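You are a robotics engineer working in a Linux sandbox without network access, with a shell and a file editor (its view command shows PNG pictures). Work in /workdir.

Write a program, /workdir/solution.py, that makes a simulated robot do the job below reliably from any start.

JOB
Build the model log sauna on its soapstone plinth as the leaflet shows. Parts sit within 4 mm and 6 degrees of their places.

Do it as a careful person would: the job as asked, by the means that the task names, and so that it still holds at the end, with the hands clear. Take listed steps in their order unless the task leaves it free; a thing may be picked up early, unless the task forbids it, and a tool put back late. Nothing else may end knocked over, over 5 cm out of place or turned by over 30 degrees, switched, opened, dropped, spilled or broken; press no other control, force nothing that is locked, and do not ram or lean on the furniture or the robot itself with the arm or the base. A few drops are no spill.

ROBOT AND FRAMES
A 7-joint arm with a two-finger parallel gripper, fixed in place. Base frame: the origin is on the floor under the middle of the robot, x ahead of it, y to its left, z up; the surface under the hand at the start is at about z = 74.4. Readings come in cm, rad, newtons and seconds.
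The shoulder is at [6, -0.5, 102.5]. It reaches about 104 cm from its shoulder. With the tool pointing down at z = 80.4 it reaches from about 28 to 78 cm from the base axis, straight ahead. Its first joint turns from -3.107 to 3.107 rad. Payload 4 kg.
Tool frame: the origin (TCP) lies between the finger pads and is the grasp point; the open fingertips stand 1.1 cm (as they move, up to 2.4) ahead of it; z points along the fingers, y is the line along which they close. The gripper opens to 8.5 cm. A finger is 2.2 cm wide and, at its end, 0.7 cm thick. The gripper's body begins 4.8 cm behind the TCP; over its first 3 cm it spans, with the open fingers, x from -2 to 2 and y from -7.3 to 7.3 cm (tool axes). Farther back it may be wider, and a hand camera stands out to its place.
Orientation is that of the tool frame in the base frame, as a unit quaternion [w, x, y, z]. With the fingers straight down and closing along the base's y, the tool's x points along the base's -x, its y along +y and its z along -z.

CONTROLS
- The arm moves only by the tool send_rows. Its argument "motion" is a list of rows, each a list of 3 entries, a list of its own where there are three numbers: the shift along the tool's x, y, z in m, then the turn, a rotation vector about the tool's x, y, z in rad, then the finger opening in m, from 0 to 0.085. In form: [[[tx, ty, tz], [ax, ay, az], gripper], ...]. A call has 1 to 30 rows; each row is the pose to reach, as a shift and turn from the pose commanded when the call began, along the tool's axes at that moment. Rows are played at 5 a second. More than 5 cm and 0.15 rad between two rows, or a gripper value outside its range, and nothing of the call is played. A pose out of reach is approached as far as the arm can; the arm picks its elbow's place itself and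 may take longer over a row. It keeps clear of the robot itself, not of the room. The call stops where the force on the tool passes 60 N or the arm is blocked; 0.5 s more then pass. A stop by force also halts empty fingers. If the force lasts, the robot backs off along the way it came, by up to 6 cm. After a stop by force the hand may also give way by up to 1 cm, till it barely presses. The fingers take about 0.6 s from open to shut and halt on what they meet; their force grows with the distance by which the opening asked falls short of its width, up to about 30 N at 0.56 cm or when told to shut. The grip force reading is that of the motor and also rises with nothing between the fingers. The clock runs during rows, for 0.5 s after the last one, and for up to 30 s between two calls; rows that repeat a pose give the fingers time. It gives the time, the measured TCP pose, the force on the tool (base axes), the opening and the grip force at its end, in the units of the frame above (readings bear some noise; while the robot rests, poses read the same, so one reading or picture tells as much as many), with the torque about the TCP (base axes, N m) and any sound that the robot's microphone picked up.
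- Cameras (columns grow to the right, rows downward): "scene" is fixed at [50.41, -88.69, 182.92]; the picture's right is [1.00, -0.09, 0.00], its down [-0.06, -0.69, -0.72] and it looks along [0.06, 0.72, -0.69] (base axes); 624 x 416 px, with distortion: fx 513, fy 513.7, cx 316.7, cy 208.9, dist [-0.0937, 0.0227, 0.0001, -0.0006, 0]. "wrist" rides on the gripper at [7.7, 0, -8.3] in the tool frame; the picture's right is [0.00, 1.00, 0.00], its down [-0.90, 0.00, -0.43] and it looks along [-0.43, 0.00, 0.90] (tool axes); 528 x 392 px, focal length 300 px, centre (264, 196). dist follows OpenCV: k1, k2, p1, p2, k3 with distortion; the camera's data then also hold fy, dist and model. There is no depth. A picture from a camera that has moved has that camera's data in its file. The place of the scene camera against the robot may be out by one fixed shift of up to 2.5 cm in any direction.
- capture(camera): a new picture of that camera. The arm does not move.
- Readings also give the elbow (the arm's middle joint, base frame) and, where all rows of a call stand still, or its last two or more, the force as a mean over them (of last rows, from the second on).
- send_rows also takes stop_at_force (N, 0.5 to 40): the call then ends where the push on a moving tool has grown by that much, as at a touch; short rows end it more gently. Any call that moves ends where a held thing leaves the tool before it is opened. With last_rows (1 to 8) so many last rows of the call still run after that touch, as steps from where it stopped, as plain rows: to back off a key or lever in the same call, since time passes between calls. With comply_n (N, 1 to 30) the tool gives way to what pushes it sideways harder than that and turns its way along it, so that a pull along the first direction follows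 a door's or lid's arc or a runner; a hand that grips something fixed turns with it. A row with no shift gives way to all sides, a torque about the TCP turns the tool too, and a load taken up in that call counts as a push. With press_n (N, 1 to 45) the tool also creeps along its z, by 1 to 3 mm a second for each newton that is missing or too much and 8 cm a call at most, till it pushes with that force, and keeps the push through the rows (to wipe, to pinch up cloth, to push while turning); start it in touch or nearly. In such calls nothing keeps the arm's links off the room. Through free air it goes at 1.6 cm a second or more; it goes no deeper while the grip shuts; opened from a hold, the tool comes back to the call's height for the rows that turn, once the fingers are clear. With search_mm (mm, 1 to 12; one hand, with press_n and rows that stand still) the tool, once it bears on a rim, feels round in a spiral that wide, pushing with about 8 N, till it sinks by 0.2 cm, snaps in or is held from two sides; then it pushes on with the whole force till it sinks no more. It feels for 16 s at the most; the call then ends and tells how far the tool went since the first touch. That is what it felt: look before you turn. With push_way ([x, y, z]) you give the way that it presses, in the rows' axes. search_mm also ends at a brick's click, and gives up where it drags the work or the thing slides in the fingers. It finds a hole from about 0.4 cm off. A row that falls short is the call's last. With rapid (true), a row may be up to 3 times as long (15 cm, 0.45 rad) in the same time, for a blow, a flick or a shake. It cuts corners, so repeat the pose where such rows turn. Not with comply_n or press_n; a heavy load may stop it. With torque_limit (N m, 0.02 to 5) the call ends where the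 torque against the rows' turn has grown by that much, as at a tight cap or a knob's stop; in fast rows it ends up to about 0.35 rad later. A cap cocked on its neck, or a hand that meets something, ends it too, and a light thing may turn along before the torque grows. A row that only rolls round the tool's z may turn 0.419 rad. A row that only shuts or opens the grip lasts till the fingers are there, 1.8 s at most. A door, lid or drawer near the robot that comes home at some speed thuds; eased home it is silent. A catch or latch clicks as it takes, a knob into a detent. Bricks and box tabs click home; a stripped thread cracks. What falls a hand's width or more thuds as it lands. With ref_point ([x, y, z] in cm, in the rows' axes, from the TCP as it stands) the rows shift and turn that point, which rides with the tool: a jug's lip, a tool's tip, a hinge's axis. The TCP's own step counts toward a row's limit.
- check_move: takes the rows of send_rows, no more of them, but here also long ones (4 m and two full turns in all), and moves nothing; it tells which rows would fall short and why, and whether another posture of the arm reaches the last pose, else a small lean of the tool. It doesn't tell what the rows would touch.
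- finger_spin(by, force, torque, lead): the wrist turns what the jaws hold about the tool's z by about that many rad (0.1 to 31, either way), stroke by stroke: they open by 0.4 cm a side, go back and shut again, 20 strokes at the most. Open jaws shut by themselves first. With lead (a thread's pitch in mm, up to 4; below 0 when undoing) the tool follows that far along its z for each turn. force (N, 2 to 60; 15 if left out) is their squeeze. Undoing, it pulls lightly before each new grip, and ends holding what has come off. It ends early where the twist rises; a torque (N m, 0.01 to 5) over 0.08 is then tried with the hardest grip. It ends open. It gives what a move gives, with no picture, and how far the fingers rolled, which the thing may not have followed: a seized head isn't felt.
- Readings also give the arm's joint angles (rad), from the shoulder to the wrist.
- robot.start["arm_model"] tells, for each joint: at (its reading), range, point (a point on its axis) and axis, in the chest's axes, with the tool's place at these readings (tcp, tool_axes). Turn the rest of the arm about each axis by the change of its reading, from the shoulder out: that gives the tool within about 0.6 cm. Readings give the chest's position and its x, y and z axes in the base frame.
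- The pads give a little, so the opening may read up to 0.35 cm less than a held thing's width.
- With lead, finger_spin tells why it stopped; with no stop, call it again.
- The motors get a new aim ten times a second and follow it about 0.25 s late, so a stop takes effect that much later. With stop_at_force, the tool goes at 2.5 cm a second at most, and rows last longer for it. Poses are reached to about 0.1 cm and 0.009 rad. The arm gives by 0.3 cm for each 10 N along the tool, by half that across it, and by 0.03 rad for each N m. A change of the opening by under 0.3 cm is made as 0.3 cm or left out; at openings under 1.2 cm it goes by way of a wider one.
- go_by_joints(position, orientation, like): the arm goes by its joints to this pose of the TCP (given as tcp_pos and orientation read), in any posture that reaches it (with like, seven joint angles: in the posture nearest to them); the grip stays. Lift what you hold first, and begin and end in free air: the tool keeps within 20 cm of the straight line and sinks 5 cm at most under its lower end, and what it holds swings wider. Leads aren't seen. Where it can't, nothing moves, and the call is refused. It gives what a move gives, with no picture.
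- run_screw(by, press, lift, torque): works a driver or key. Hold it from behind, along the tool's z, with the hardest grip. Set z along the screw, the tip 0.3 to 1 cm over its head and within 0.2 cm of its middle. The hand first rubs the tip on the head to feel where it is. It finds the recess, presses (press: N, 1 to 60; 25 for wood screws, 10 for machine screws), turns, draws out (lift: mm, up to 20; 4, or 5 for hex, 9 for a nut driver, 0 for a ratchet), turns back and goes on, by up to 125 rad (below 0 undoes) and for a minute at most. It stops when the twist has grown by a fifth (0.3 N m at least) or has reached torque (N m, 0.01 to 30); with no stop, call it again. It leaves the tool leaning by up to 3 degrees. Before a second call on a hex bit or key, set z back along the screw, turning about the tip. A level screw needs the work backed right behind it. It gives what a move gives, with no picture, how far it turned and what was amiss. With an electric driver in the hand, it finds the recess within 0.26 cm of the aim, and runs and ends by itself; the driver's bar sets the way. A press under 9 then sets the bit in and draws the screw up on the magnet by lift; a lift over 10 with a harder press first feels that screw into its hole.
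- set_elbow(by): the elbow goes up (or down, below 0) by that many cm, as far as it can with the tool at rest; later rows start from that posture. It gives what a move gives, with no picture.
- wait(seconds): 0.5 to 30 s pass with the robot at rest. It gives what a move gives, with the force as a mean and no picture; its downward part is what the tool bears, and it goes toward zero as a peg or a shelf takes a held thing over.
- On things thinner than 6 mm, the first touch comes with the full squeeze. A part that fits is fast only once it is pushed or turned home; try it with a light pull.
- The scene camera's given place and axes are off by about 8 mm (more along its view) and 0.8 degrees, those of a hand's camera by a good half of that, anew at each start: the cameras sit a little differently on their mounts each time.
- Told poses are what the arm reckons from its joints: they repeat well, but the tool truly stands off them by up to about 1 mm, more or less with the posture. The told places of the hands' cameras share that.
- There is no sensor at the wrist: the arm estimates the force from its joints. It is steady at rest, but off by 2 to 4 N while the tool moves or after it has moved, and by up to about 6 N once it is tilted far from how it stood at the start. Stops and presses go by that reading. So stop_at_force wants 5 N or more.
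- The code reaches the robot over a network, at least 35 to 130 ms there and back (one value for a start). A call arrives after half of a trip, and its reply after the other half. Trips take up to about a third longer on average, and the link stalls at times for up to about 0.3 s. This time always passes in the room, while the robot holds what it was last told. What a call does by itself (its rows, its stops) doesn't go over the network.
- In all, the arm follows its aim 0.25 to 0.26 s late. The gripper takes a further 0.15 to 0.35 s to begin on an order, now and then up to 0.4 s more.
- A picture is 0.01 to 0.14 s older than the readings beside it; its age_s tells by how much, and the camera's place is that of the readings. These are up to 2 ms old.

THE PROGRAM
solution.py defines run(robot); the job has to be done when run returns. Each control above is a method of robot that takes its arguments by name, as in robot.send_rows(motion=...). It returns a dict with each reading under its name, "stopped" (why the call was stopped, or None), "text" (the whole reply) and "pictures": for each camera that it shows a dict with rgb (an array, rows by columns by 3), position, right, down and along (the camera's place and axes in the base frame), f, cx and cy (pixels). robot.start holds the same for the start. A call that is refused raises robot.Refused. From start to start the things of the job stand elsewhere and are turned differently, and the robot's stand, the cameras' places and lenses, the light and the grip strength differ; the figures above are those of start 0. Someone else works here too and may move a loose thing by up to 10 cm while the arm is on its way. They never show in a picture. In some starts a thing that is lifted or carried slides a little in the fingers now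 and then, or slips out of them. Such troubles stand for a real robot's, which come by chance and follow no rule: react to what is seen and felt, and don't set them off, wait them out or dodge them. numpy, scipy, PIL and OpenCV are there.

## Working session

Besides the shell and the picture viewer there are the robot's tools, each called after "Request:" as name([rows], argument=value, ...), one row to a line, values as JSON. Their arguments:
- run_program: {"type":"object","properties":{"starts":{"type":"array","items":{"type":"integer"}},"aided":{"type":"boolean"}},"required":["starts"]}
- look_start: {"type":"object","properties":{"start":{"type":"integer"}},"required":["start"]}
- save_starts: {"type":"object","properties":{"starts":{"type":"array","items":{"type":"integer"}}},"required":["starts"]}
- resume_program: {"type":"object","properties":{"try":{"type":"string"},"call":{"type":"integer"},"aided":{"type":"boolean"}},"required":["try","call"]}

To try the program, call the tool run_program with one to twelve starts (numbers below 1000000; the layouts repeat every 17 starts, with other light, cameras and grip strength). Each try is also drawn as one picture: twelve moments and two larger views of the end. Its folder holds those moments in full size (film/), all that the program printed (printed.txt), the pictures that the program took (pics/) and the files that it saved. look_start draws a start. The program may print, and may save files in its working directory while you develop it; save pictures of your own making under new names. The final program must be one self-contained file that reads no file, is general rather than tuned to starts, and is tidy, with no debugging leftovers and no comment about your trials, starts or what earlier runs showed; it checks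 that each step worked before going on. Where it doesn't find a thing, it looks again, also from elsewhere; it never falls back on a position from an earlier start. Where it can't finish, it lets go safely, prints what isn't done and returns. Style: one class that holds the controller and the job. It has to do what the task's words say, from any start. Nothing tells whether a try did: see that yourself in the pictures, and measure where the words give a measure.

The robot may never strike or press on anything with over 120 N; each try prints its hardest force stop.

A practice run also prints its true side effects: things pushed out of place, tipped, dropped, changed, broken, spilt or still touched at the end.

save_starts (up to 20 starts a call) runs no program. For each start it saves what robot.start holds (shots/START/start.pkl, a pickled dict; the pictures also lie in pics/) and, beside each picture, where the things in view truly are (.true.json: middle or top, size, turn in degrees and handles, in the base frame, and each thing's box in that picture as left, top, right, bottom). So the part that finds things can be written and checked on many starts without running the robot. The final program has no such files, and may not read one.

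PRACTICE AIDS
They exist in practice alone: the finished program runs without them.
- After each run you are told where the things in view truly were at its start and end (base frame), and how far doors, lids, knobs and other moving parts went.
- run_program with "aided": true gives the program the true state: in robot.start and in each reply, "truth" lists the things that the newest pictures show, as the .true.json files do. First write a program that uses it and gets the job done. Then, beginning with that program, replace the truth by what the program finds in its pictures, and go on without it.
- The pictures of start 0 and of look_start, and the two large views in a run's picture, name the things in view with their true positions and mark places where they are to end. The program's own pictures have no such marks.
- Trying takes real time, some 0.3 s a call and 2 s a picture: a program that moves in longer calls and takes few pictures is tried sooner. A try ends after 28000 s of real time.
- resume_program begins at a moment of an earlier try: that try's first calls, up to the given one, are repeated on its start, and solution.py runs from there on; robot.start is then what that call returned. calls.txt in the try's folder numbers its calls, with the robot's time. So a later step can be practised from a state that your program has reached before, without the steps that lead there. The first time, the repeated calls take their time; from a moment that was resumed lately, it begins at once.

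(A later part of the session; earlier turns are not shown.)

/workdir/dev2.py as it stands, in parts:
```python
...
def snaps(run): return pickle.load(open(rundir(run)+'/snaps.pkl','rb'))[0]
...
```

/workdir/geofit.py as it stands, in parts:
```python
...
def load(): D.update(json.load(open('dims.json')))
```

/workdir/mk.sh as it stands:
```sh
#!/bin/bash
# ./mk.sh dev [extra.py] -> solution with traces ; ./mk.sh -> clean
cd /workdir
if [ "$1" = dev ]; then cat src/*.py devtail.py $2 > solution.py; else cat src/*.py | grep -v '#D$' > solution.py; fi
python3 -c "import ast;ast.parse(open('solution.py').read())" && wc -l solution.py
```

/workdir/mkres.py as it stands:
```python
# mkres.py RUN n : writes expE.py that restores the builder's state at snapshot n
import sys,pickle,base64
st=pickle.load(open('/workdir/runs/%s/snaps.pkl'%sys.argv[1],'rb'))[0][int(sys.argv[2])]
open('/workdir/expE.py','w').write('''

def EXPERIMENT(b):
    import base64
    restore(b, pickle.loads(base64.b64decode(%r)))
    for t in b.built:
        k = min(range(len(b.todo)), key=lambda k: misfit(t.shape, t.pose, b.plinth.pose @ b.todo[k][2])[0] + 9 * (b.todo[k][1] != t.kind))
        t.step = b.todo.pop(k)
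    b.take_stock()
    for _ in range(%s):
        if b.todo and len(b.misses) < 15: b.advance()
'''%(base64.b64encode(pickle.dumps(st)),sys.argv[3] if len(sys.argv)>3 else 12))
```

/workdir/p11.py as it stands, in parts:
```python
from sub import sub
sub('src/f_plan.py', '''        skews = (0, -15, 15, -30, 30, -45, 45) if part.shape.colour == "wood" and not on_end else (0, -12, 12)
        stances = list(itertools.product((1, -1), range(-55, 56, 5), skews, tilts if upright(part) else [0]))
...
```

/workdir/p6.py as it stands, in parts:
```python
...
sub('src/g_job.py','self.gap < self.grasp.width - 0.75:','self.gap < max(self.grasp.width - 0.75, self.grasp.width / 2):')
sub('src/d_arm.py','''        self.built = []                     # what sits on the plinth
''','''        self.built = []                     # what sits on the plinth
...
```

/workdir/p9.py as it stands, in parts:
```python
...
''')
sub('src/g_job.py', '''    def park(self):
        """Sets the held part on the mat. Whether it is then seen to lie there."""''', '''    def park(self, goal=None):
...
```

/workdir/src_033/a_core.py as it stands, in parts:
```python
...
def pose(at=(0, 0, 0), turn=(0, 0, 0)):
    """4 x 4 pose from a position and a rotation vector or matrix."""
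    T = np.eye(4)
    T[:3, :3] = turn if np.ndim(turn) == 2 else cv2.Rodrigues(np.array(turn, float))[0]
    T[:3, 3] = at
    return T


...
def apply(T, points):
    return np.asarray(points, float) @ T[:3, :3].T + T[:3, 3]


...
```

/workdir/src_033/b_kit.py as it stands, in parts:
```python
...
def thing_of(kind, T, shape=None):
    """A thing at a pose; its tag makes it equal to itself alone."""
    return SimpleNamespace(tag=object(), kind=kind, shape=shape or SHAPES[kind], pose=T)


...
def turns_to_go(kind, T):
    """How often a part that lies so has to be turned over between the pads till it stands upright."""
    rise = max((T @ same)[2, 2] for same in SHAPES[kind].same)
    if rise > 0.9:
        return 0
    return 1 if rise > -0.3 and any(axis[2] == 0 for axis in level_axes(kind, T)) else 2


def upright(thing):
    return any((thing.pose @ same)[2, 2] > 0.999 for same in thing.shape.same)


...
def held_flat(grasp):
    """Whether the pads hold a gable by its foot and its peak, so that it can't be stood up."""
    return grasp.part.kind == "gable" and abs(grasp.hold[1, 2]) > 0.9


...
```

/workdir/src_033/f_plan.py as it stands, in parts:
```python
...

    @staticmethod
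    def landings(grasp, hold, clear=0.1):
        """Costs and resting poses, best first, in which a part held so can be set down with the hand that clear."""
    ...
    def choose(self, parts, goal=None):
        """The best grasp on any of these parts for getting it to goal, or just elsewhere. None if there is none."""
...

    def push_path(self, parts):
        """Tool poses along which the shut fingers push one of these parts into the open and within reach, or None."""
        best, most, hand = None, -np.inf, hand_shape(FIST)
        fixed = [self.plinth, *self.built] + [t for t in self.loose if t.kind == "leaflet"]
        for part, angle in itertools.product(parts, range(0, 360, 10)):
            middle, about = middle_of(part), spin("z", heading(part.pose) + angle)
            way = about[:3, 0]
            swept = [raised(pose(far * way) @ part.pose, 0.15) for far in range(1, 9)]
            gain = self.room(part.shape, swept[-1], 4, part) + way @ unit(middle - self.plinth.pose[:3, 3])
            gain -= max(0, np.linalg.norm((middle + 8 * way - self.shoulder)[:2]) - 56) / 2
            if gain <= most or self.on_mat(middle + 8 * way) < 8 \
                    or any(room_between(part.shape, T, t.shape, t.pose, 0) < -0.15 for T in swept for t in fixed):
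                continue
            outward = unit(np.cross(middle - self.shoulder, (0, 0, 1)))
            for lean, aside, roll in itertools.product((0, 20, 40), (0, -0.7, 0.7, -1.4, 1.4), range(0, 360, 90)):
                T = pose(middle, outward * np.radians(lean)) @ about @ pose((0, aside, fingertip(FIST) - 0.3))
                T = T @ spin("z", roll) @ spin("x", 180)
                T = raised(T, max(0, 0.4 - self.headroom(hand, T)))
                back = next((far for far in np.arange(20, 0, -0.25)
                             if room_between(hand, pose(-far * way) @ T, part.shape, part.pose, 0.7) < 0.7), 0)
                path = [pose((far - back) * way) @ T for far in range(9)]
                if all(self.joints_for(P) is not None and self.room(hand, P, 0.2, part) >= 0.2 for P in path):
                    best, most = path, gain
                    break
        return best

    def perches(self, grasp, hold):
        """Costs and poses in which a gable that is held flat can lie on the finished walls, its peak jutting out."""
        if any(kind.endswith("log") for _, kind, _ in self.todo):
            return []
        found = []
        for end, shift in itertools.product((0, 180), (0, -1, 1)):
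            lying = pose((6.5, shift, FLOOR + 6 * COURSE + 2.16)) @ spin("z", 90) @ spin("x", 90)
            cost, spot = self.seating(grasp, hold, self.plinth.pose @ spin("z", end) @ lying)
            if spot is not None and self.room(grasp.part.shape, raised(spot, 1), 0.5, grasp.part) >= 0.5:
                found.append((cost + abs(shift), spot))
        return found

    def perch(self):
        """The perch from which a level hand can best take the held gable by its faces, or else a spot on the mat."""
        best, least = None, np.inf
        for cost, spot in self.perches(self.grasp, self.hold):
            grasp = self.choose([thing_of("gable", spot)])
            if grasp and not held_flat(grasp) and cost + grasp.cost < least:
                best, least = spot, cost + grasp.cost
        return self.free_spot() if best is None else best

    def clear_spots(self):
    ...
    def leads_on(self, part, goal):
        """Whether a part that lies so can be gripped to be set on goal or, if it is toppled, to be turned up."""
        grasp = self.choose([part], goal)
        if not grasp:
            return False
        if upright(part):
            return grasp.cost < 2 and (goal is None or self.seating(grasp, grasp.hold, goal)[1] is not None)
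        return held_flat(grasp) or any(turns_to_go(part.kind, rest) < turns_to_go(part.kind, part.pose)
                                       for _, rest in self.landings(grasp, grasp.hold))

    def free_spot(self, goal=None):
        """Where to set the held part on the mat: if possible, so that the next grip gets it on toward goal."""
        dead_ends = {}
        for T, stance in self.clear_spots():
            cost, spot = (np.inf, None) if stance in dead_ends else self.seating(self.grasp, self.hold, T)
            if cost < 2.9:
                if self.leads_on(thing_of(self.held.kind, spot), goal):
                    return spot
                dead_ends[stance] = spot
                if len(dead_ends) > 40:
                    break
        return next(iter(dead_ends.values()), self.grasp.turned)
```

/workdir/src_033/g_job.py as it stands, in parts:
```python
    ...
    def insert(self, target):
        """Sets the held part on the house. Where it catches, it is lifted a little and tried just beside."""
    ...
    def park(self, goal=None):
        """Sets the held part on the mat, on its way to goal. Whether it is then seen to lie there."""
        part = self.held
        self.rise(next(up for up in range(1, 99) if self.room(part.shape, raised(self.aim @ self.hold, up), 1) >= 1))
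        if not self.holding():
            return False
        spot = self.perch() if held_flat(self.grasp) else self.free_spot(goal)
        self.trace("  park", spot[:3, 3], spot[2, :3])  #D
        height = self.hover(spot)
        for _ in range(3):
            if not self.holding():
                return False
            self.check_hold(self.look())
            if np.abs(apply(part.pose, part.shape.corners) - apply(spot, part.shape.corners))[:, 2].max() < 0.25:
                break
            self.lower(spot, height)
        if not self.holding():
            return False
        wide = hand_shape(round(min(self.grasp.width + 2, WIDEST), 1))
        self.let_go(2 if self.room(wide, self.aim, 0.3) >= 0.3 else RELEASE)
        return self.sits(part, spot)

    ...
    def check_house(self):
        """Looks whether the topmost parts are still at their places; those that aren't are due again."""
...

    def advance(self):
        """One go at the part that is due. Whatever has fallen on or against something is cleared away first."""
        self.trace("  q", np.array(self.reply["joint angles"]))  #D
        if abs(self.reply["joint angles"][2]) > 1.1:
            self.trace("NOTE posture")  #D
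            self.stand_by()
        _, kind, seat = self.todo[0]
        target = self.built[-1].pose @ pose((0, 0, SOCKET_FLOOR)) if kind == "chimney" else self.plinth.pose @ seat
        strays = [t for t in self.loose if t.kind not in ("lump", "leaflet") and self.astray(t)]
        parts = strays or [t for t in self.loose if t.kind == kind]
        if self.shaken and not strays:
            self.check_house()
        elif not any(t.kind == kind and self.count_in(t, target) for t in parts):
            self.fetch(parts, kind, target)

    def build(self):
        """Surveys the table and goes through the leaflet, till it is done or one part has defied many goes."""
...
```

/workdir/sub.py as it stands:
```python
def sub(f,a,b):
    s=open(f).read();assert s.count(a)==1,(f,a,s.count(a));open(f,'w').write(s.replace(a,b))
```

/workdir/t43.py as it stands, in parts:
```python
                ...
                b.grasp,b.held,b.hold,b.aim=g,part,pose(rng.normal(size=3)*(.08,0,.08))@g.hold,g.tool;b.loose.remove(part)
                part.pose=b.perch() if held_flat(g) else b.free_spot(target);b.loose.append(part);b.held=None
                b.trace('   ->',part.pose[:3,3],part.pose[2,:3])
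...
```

View /workdir/v/m.png

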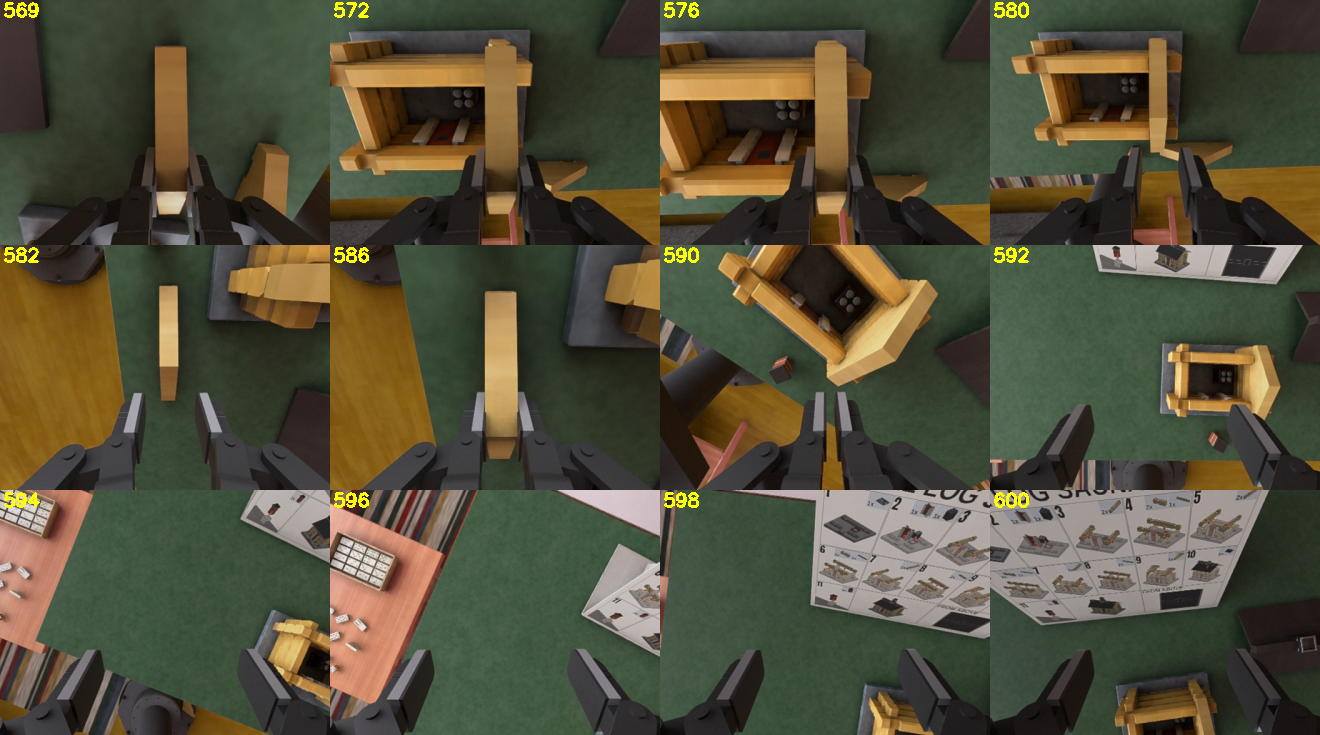

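```bash
cd /workdir && cat > p16.py <<'EOF'
from sub import sub
sub('src/f_plan.py', '''    def perch(self):
        """The perch from which a level hand can best take the held gable by its faces, or else a spot on the mat."""
        best, least = None, np.inf
        for cost, spot in self.perches(self.grasp, self.hold):
            grasp = self.choose([thing_of("gable", spot)])
            if grasp and not held_flat(grasp) and cost + grasp.cost < least:
                best, least = spot, cost + grasp.cost
        return self.free_spot() if best is None else best
''', '''    def perch(self):
        """The perch from which a level hand can best take the held gable by its faces, or None."""
        best, least = None, np.inf
        for cost, spot in self.perches(self.grasp, self.hold):
            grasp = self.choose([thing_of("gable", spot)])
            if grasp and not held_flat(grasp) and cost + grasp.cost < least:
                best, least = spot, cost + grasp.cost
        return best
''')
sub('src/f_plan.py', '''        return held_flat(grasp) or any(turns_to_go(part.kind, rest) < turns_to_go(part.kind, part.pose)
                                       for _, rest in self.landings(grasp, grasp.hold))
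''', '''        turns = turns_to_go(part.kind, part.pose)
        return any(turns_to_go(part.kind, rest) < turns for _, rest in self.landings(grasp, grasp.hold))
''')
sub('src/f_plan.py', '''    def free_spot(self, goal=None):
        """Where to set the held part on the mat: if possible, so that the next grip gets it on toward goal."""
        dead_ends = {}
''', '''    def free_spot(self, goal):
        """Where to set the held part down, and whether the next grip can get it on from there toward goal."""
        perch, dead_ends = self.perch() if held_flat(self.grasp) else None, {}
        if perch is not None:
            return perch, True
''')
sub('src/f_plan.py', '''                    return spot
                dead_ends''', '''                    return spot, True
                dead_ends''')
sub('src/f_plan.py', 'self.grasp.turned)\n', 'self.grasp.turned), False\n')
sub('src/f_plan.py', '''            if gain <= most or self.on_mat''', '''            if part.kind == "gable":        # one that stands upside down is best tipped over
                gain -= 4 * part.pose[2, 2] * abs(way @ part.pose[:3, 1])
            if gain <= most or self.on_mat''')
sub('src/f_plan.py', 'np.linalg.norm((middle + 8 * way - self.shoulder)[:2])', 'self.radius(middle + 8 * way)')
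sub('src/d_arm.py', '''    @staticmethod
    def line(''', '''    def radius(self, point):
        return np.linalg.norm(point[:2] - self.shoulder[:2])

    @staticmethod
    def line(''')
sub('src/g_job.py', '''        spot = self.perch() if held_flat(self.grasp) else self.free_spot(goal)
''', '''        spot, promising = self.free_spot(goal)
        if not promising:
            self.misses.append(self.grasp.tool)
''')
sub('src/g_job.py', '''            self.check_house()
        elif not any(''', '''            self.check_house()
        elif not strays and self.perch_taken(parts, target):
            self.todo.insert(1, self.built[-1].step)
            self.loose.append(self.built.pop())
        elif not any(''')
sub('src/g_job.py', '''    def advance(self):''', '''    def perch_taken(self, parts, target):
        """Whether the far gable has toppled while the near one stands where it would have to be perched."""
        return bool(parts) and all(t.kind == "gable" == self.built[-1].kind and not upright(t) for t in parts) \\
            and self.radius(target[:3, 3]) > self.radius(self.built[-1].pose[:3, 3])

    def advance(self):''')
sub('t43.py', "part.pose=b.perch() if held_flat(g) else b.free_spot(target);", "part.pose=b.free_spot(target)[0];")
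EOF
python3 p16.py; python3 lint.py; grep -n "def free_spot" -A18 src/f_plan.py; python3 - <<'EOF'
import pickle
for r,a in (('034_start251',572),('034_start246',895)):
    S=pickle.load(open('/workdir/runs/%s/snaps.pkl'%r,'rb'))[0];print([n for n in S if a<n<a+16])
EOF
python3 mkres.py 034_start251 581 9 && ./mk.sh dev expE.py
```

```text
unused attr __init__
unused run
unused field tag
202:    def free_spot(self, goal):
203-        """Where to set the held part down, and whether the next grip can get it on from there toward goal."""
204-        perch, dead_ends = self.perch() if held_flat(self.grasp) else None, {}
205-        if perch is not None:
206-            return perch, True
207-        for T, stance in self.clear_spots():
208-            cost, spot = (np.inf, None) if stance in dead_ends else self.seating(self.grasp, self.hold, T)
209-            if cost < 2.9:
210-                if self.leads_on(thing_of(self.held.kind, spot), goal):
211-                    return spot, True
212-                dead_ends[stance] = spot
213-                if len(dead_ends) > 40:
214-                    break
215-        return next(iter(dead_ends.values()), self.grasp.turned), False
[573, 574, 577, 579, 581, 584]
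[896, 901, 905, 907]
1820 solution.py
```

Request:
resume_program(try="034_start251", call=581, aided=true)

```text
start 251: the simulator could not run this start; take another
```

```bash
cd /workdir && grep "play\|NOTE\|park\|placed\|LOST\|MOVED\|Error" runs/035_start251/trace.txt | cut -c1-150
```

```text
grep: runs/035_start251/trace.txt: No such file or directory
```

```bash
cd /workdir && df -h /workdir /tmp | cat; du -sh runs; free -g | head -2; ls runs | tail -4; python3 mkres.py 034_start246 901 14 && ./mk.sh dev expE.py
```

```text
Filesystem      Size  Used Avail Use% Mounted on
/dev/vda        252G   13G   69G  16% /
/dev/vda        252G   13G   69G  16% /
12G	runs
               total        used        free      shared  buff/cache   available
Mem:               3           0           3           0           0           3
034_start251
034_start252
034_start253
035_start251
1820 solution.py
```

Request:
resume_program(try="034_start246", call=901, aided=true)

```text
start 246: the program ran to its end; ended at 2284 s after 211 calls; force stops 0; side effects: none; picture: runs/036_start246/film.png
truly, at the start (base frame, cm): soapstone plinth middle [55.6, 14.5, 75.3], turned -53.0 degrees; short log middle [19.4, 38.2, 75.2], turned -53.0 degrees; short log middle [36.1, 18.6, 75.2], turned 122.0 degrees; short log middle [19.5, 45.6, 75.2], turned 135.0 degrees; short log middle [38.2, 26.2, 75.2], turned 130.0 degrees; short log middle [28.0, 42.9, 75.2], turned -49.0 degrees; short log middle [63.5, 39.8, 75.2], turned -46.0 degrees; long log middle [35.4, 40.2, 75.2], turned -54.0 degrees; long log middle [31.3, 55.7, 75.2], turned -59.0 degrees; long log middle [41.7, 50.7, 75.2], turned -53.0 degrees; long log middle [46.8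, 53.0, 75.2], turned -47.0 degrees; stub log middle [71.1, 25.9, 75.2], turned -30.0 degrees; stub log middle [66.9, 20.7, 75.2], turned 163.0 degrees; stub log middle [56.2, 38.4, 75.2], turned -17.0 degrees; stub log middle [52.2, 58.5, 75.2], turned 83.0 degrees; log gable middle [62.0, -7.7, 76.9], turned 151.0 degrees
truly, at the end (base frame, cm): soapstone plinth middle [55.6, 14.5, 75.3], turned -53.0 degrees; short log middle [51.7, 20.1, 79.2], turned -143.0 degrees; short log middle [51.7, 20.1, 76.7], turned -143.0 degrees; short log middle [51.7, 20.1, 81.8], turned 37.0 degrees; short log middle [59.9, 9.2, 76.7], turned -143.0 degrees; long log middle [59.4, 17.3, 83.1], turned 127.0 degrees; long log middle [52.2, 11.9, 83.1], turned -53.0 degrees; long log middle [59.4, 17.4, 80.5], turned 127.0 degrees; long log middle [59.4, 17.4, 77.9], turned -53.0 degrees; stub log middle [48.7, 16.7, 77.9], turned 126.0 degrees; stub log middle [48.6, 16.7, 80.5], turned 126.0 degrees; log gable middle [51.7, 20.1, 86.1], turned 37.0 degrees; dark model roof middle [55.8, 14.6, 88.0], turned 127.0 degrees; model chimney middle [55.8, 14.6, 93.2], turned 37.0 degrees; log sauna leaflet middle [83.3, 39.0, 87.2], turned -58.0 degrees
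built 20 calls 211 real 299 cpu 15 lost 0
```

```bash
cd /workdir && grep "play\|NOTE\|park\|placed\|LOST\|MOVED\|Error" runs/036_start246/trace.txt | cut -c1-150; ls runs/035_start251; python3 mkres.py 034_start251 581 9 && ./mk.sh dev expE.py
```

```text
  69   placed gable 0.93 0.08 0.2
  77   park [51.83 19.86 85.3 ] [0. 1. 0.]
  88   placed gable 0.85 0.09 0.8
  96   park [50.   31.33 73.98] [0. 0. 1.]
 106   placed gable 0.93 0.05 0.2
 123   placed gable 0.98 0.06 0.1
 131   park [ 67.27 -10.33  83.98] [-1. -0.  0.]
 150   placed roof 0.51 0.18 0.8
 158   park [ 71.11 -10.83  73.98] [0. 0. 1.]
 170   placed roof 0.78 0.08 0.1
 189   placed roof 0.68 0.10 0.1
 211   placed chimney 0.86 0.01 0.9
printed.txt
solution.py
1820 solution.py
```

Request:
resume_program(try="034_start251", call=581, aided=true)

```text
start 251: the program ran to its end; ended at 1804 s after 261 calls; force stops 0; side effects: none; picture: runs/037_start251/film.png
truly, at the start (base frame, cm): soapstone plinth middle [49.1, 28.0, 76.2], turned -50.0 degrees; short log middle [7.4, 56.3, 76.1], turned 120.0 degrees; short log middle [28.2, 46.6, 76.1], turned -47.0 degrees; short log middle [20.7, 69.6, 76.1], turned -148.0 degrees; short log middle [38.9, 17.8, 76.1], turned -47.0 degrees; short log middle [41.4, 71.4, 76.1], turned 141.0 degrees; short log middle [24.8, 37.4, 76.1], turned 97.0 degrees; long log middle [26.3, 56.6, 76.1], turned -45.0 degrees; long log middle [29.6, 59.3, 76.1], turned -50.0 degrees; long log middle [34.2, 63.0, 76.1], turned -55.0 degrees; long log middle [36.2, 67.2, 76.1], turned -52.0 degrees; stub log middle [39.9, 45.0, 76.1], turned -44.0 degrees; stub log middle [43.6, 51.6, 76.1], turned -172.0 degrees; stub log middle [15.3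, 54.6, 76.1], turned -54.0 degrees; stub log middle [54.4, 45.7, 76.1], turned 66.0 degrees; log gable middle [58.6, 9.7, 77.8], turned -79.0 degrees
truly, at the end (base frame, cm): soapstone plinth middle [49.1, 28.0, 76.2], turned -50.0 degrees; short log middle [44.9, 33.4, 82.7], turned 40.0 degrees; short log middle [44.9, 33.4, 80.1], turned -140.0 degrees; short log middle [53.7, 23.0, 80.1], turned -140.0 degrees; short log middle [44.9, 33.4, 77.5], turned 40.0 degrees; short log middle [53.6, 23.0, 82.7], turned -140.0 degrees; short log middle [53.6, 23.0, 77.5], turned 40.0 degrees; long log middle [52.7, 31.1, 78.8], turned -50.0 degrees; long log middle [52.7, 31.1, 81.4], turned 130.0 degrees; long log middle [52.8, 31.1, 84.0], turned -50.0 degrees; long log middle [45.9, 25.4, 84.0], turned -50.0 degrees; stub log middle [42.0, 29.8, 78.8], turned 130.0 degrees; stub log middle [49.6, 20.8, 78.8], turned -50.0 degrees; stub log middle [49.6, 20.8, 81.4], turned -50.0 degrees; stub log middle [42.0, 29.8, 81.4], turned 130.0 degrees; log gable middle [28.9, 48.9, 77.3], turned 155.0 degrees
built 17 calls 261 real 581 cpu 139 lost 0
```

```bash
cd /workdir && grep "play\|NOTE\|park\|placed\|LOST\|MOVED\|Error" runs/037_start251/trace.txt | cut -c1-150
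```

```text
  51 NOTE hunt gable lump 7 (array([62.75,  2.82, 77.34]), array([ 0.51, -0.  , -0.86]), array([0.42, 0.82]))
  59   park [29.9  48.43 79.89] [ 0.51  0.   -0.86]
  68   placed gable 0.74 0.04 0.2
  76   park [27.78 49.41 79.89] [ 0.51  0.   -0.86]
  86   placed gable 0.82 0.07 0.1
  86 NOTE push [28.62 52.36 79.5 ] [23.27 46.42 79.5 ]
 144 NOTE hunt gable lump 7 (array([22.83, 43.99, 77.34]), array([-0.51,  0.  , -0.86]), array([0.42, 0.81]))
 144 NOTE posture
 147   placed gable 0.97 0.09 0.0
 147 NOTE audit 1 []
 155   park [26.63 45.55 79.89] [-0.51 -0.   -0.86]
 165   placed gable 0.92 0.11 0.0
 173   park [29.7  48.53 79.89] [-0.51 -0.   -0.86]
 182   placed gable 0.84 0.05 0.2
 182 NOTE push [30.61 51.43 79.5 ] [25.03 45.7  79.5 ]
 240 NOTE hunt gable lump 7 (array([24.55, 43.28, 77.34]), array([ 0.51, -0.  , -0.86]), array([0.39, 0.81]))
 240 NOTE posture
 243   placed gable 0.97 0.04 0.3
 243 NOTE audit 1 []
 251   park [30.29 48.23 79.89] [ 0.51  0.   -0.86]
 261   placed gable 0.78 0.07 0.1
```

```bash
cd /workdir && cat > p17.py <<'EOF'
from sub import sub
sub('src/f_plan.py', '''            if part.kind == "gable":        # one that stands upside down is best tipped over
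                gain -= 4 * part.pose[2, 2] * abs(way @ part.pose[:3, 1])
''', '''            if part.kind == "gable" and part.pose[2, 2] < -0.5:     # upside down: a push high on its face lays it flat
                middle = (middle + 2 * max(apply(part.pose, part.shape.corners), key=lambda corner: corner[2])) / 3
                gain += 8 * abs(way @ part.pose[:3, 1])
''')
s=open('src/f_plan.py').read();a=s.index('    def push_path');b=s.index('    def perches')
s=s[:a]+s[a:b].replace('middle_of','MIDOF').replace('middle','point').replace('MIDOF','middle_of')+s[b:]
open('src/f_plan.py','w').write(s)
EOF
python3 p17.py; python3 lint.py; grep -n "def push_path" -A30 src/f_plan.py;  python3 mkres.py 034_start251 581 9 && ./mk.sh dev expE.py
```

```text
unused attr __init__
unused run
unused field tag
120:    def push_path(self, parts):
121-        """Tool poses along which the shut fingers push one of these parts into the open and within reach, or None."""
122-        best, most, hand = None, -np.inf, hand_shape(FIST)
123-        fixed = [self.plinth, *self.built] + [t for t in self.loose if t.kind == "leaflet"]
124-        for part, angle in itertools.product(parts, range(0, 360, 10)):
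125-            point, about = middle_of(part), spin("z", heading(part.pose) + angle)
126-            way = about[:3, 0]
127-            swept = [raised(pose(far * way) @ part.pose, 0.15) for far in range(1, 9)]
128-            gain = self.room(part.shape, swept[-1], 4, part) + way @ unit(point - self.plinth.pose[:3, 3])
129-            gain -= max(0, self.radius(point + 8 * way) - 56) / 2
130-            if part.kind == "gable" and part.pose[2, 2] < -0.5:     # upside down: a push high on its face lays it flat
131-                point = (point + 2 * max(apply(part.pose, part.shape.corners), key=lambda corner: corner[2])) / 3
132-                gain += 8 * abs(way @ part.pose[:3, 1])
133-            if gain <= most or self.on_mat(point + 8 * way) < 8 \
134-                    or any(room_between(part.shape, T, t.shape, t.pose, 0) < -0.15 for T in swept for t in fixed):
135-                continue
136-            outward = unit(np.cross(point - self.shoulder, (0, 0, 1)))
137-            for lean, aside, roll in itertools.product((0, 20, 40), (0, -0.7, 0.7, -1.4, 1.4), range(0, 360, 90)):
138-                T = pose(point, outward * np.radians(lean)) @ about @ pose((0, aside, fingertip(FIST) - 0.3))
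139-                T = T @ spin("z", roll) @ spin("x", 180)
140-                T = raised(T, max(0, 0.4 - self.headroom(hand, T)))
141-                back = next((far for far in np.arange(20, 0, -0.25)
142-                             if room_between(hand, pose(-far * way) @ T, part.shape, part.pose, 0.7) < 0.7), 0)
143-                path = [pose((far - back) * way) @ T for far in range(9)]
144-                if all(self.joints_for(P) is not None and self.room(hand, P, 0.2, part) >= 0.2 for P in path):
145-                    best, most = path, gain
146-                    break
147-        return best
148-
149-    def perches(self, grasp, hold):
150-        """Costs and poses in which a gable that is held flat can lie on the finished walls, its peak jutting out."""
1821 solution.py
```

Request:
resume_program(try="034_start251", call=581, aided=true)

```text
start 251: the program ran to its end; ended at 1645 s after 233 calls; force stops 0; side effects: none; picture: runs/038_start251/film.png
truly, at the start (base frame, cm): soapstone plinth middle [49.1, 28.0, 76.2], turned -50.0 degrees; short log middle [7.4, 56.3, 76.1], turned 120.0 degrees; short log middle [28.2, 46.6, 76.1], turned -47.0 degrees; short log middle [20.7, 69.6, 76.1], turned -148.0 degrees; short log middle [38.9, 17.8, 76.1], turned -47.0 degrees; short log middle [41.4, 71.4, 76.1], turned 141.0 degrees; short log middle [24.8, 37.4, 76.1], turned 97.0 degrees; long log middle [26.3, 56.6, 76.1], turned -45.0 degrees; long log middle [29.6, 59.3, 76.1], turned -50.0 degrees; long log middle [34.2, 63.0, 76.1], turned -55.0 degrees; long log middle [36.2, 67.2, 76.1], turned -52.0 degrees; stub log middle [39.9, 45.0, 76.1], turned -44.0 degrees; stub log middle [43.6, 51.6, 76.1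], turned -172.0 degrees; stub log middle [15.3, 54.6, 76.1], turned -54.0 degrees; stub log middle [54.4, 45.7, 76.1], turned 66.0 degrees; log gable middle [58.6, 9.7, 77.8], turned -79.0 degrees
truly, at the end (base frame, cm): soapstone plinth middle [49.1, 28.0, 76.2], turned -50.0 degrees; short log middle [44.9, 33.4, 82.7], turned 40.0 degrees; short log middle [44.9, 33.4, 80.1], turned -140.0 degrees; short log middle [53.7, 23.0, 80.1], turned -139.0 degrees; short log middle [44.9, 33.4, 77.5], turned 40.0 degrees; short log middle [53.6, 23.0, 82.7], turned -140.0 degrees; short log middle [53.6, 23.0, 77.5], turned 40.0 degrees; long log middle [52.7, 31.1, 78.8], turned -50.0 degrees; long log middle [52.7, 31.1, 81.4], turned 130.0 degrees; long log middle [52.7, 31.1, 84.0], turned -50.0 degrees; long log middle [45.8, 25.3, 84.0], turned -50.0 degrees; stub log middle [42.0, 29.8, 78.8], turned 130.0 degrees; stub log middle [49.6, 20.8, 78.8], turned -50.0 degrees; stub log middle [42.0, 29.8, 81.4], turned 130.0 degrees; log gable middle [44.8, 33.4, 86.9], turned 40.0 degrees; red model door middle [45.8, 25.3, 79.4], turned 130.0 degrees
built 20 calls 233 real 434 cpu 70 lost 0
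```

```bash
cd /workdir && grep "play\|NOTE\|park\|placed\|LOST\|MOVED\|Error" runs/038_start251/trace.txt | cut -c1-150
```

```text
  51 NOTE hunt gable lump 7 (array([62.74,  2.83, 77.35]), array([-0.51,  0.  , -0.86]), array([0.42, 0.81]))
  60   park [29.91 48.42 79.89] [-0.51 -0.   -0.86]
  71   placed gable 0.85 0.02 0.1
  79   park [27.86 49.38 79.89] [-0.51 -0.   -0.86]
  90   placed gable 0.87 0.09 0.2
  90 NOTE push [25.71 54.17 83.54] [21.46 47.39 83.54]
 133   placed gable 0.00 0.00 0.0
 133 NOTE second look
 140   placed gable 0.96 0.05 0.2
 140 NOTE audit 1 []
 148   park [45.1  33.17 86.18] [0. 1. 0.]
 158   placed gable 0.77 0.04 0.2
 166   park [35.93 44.93 74.86] [0. 0. 1.]
 176   placed gable 0.98 0.05 0.0
 194   placed gable 0.96 0.02 0.1
 215   placed roof 0.67 0.08 0.3
 233   placed chimney 0.74 0.08 0.3
```

```bash
cd /workdir && cp -r src src_039 && ./mk.sh && grep -nE 'trace|snapshot|#D|open\(|truth|pickle|verbose|\.merit|\.support' solution.py; python3 -c "
import solution" && md5sum solution.py && grep -n "#" solution.py | grep -v -- "-----" | cut -c1-150 | tail -32
```

```text
1740 solution.py
109434273be2f42db7fc3c12a86c8cc0  solution.py
197:COURSE = 1.3                # rise from one layer of logs to the next
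198:NOTCH = 0.98                # half the width of a notch
199:HEARTH = (2.8, 0.8)         # middle of the red frame that takes the stove
200:SOCKET_FLOOR = 6.87         # where the chimney stands, over the roof's eaves
343:MOUNT = pose((7.7, 0, -8.28), np.array([[0, 1, 0], [-0.9027, 0, -0.4303], [-0.4303, 0, 0.9027]]).T)    # its camera
345:BASE_TURN = 1.88            # radians beyond which the first joint turns the arm into the robot's body
346:TOUCH = 7                   # newtons at which a careful move stops
347:WIDEST = 8.5                # the fingers' full opening
348:RELEASE = 0.7               # by how much they open to let go
349:FIST = 1.2                  # the opening at which they push a part along
350:STEEP = 0.88                # rise of the closing axis beyond which the pads count as lying level
386:FLAT, LEVEL, FREE = (0, 1, 5), (0, 1, 2, 5), (0, 1, 2, 3, 4, 5)     # a fit's shifts along and turns about x, y, z
387:CELL = 0.25                                                         # of maps of the table
388:THREE_SIDES = ((-75, -10, 25), (0, 25, 27), (75, 0, 25))            # close views: side, lean and distance
798:        self.aim = self.tool                # the pose last commanded
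805:        self.grip = min(self.gap, WIDEST)      # the opening last asked for
806:        self.mount_error = np.eye(4)        # of the hand's camera, found by survey()
807:        self.table = 74.4                   # nominal until survey() has measured it
809:        self.mat = None                     # outline of the green mat
811:        self.loose = []                     # what is known to lie on the mat
812:        self.built = []                     # what sits on the plinth
813:        self.todo = leaflet_steps()         # what is still to come there
814:        self.held = None                    # the part in the fingers
815:        self.grasp = None                   # how it was gripped
816:        self.hold = None                    # its pose in the tool frame
817:        self.marks = None                   # its landmarks, as it looked when it was gripped
818:        self.misses = []                    # tool poses of the goes that came to nothing
820:        self.shaken = False                 # whether a part may have fallen on the house
1044:                # A roof that stands on its end leaves only a small patch on the map.
1389:            if part.kind == "gable" and part.pose[2, 2] < -0.5:     # upside down: a push high on its face lays it flat
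1500:            lag = inv(view.tool) @ T        # the pads have centred the part and squared it to themselves
1719:        # The far gable comes first, which leaves the near end free as a perch.
```

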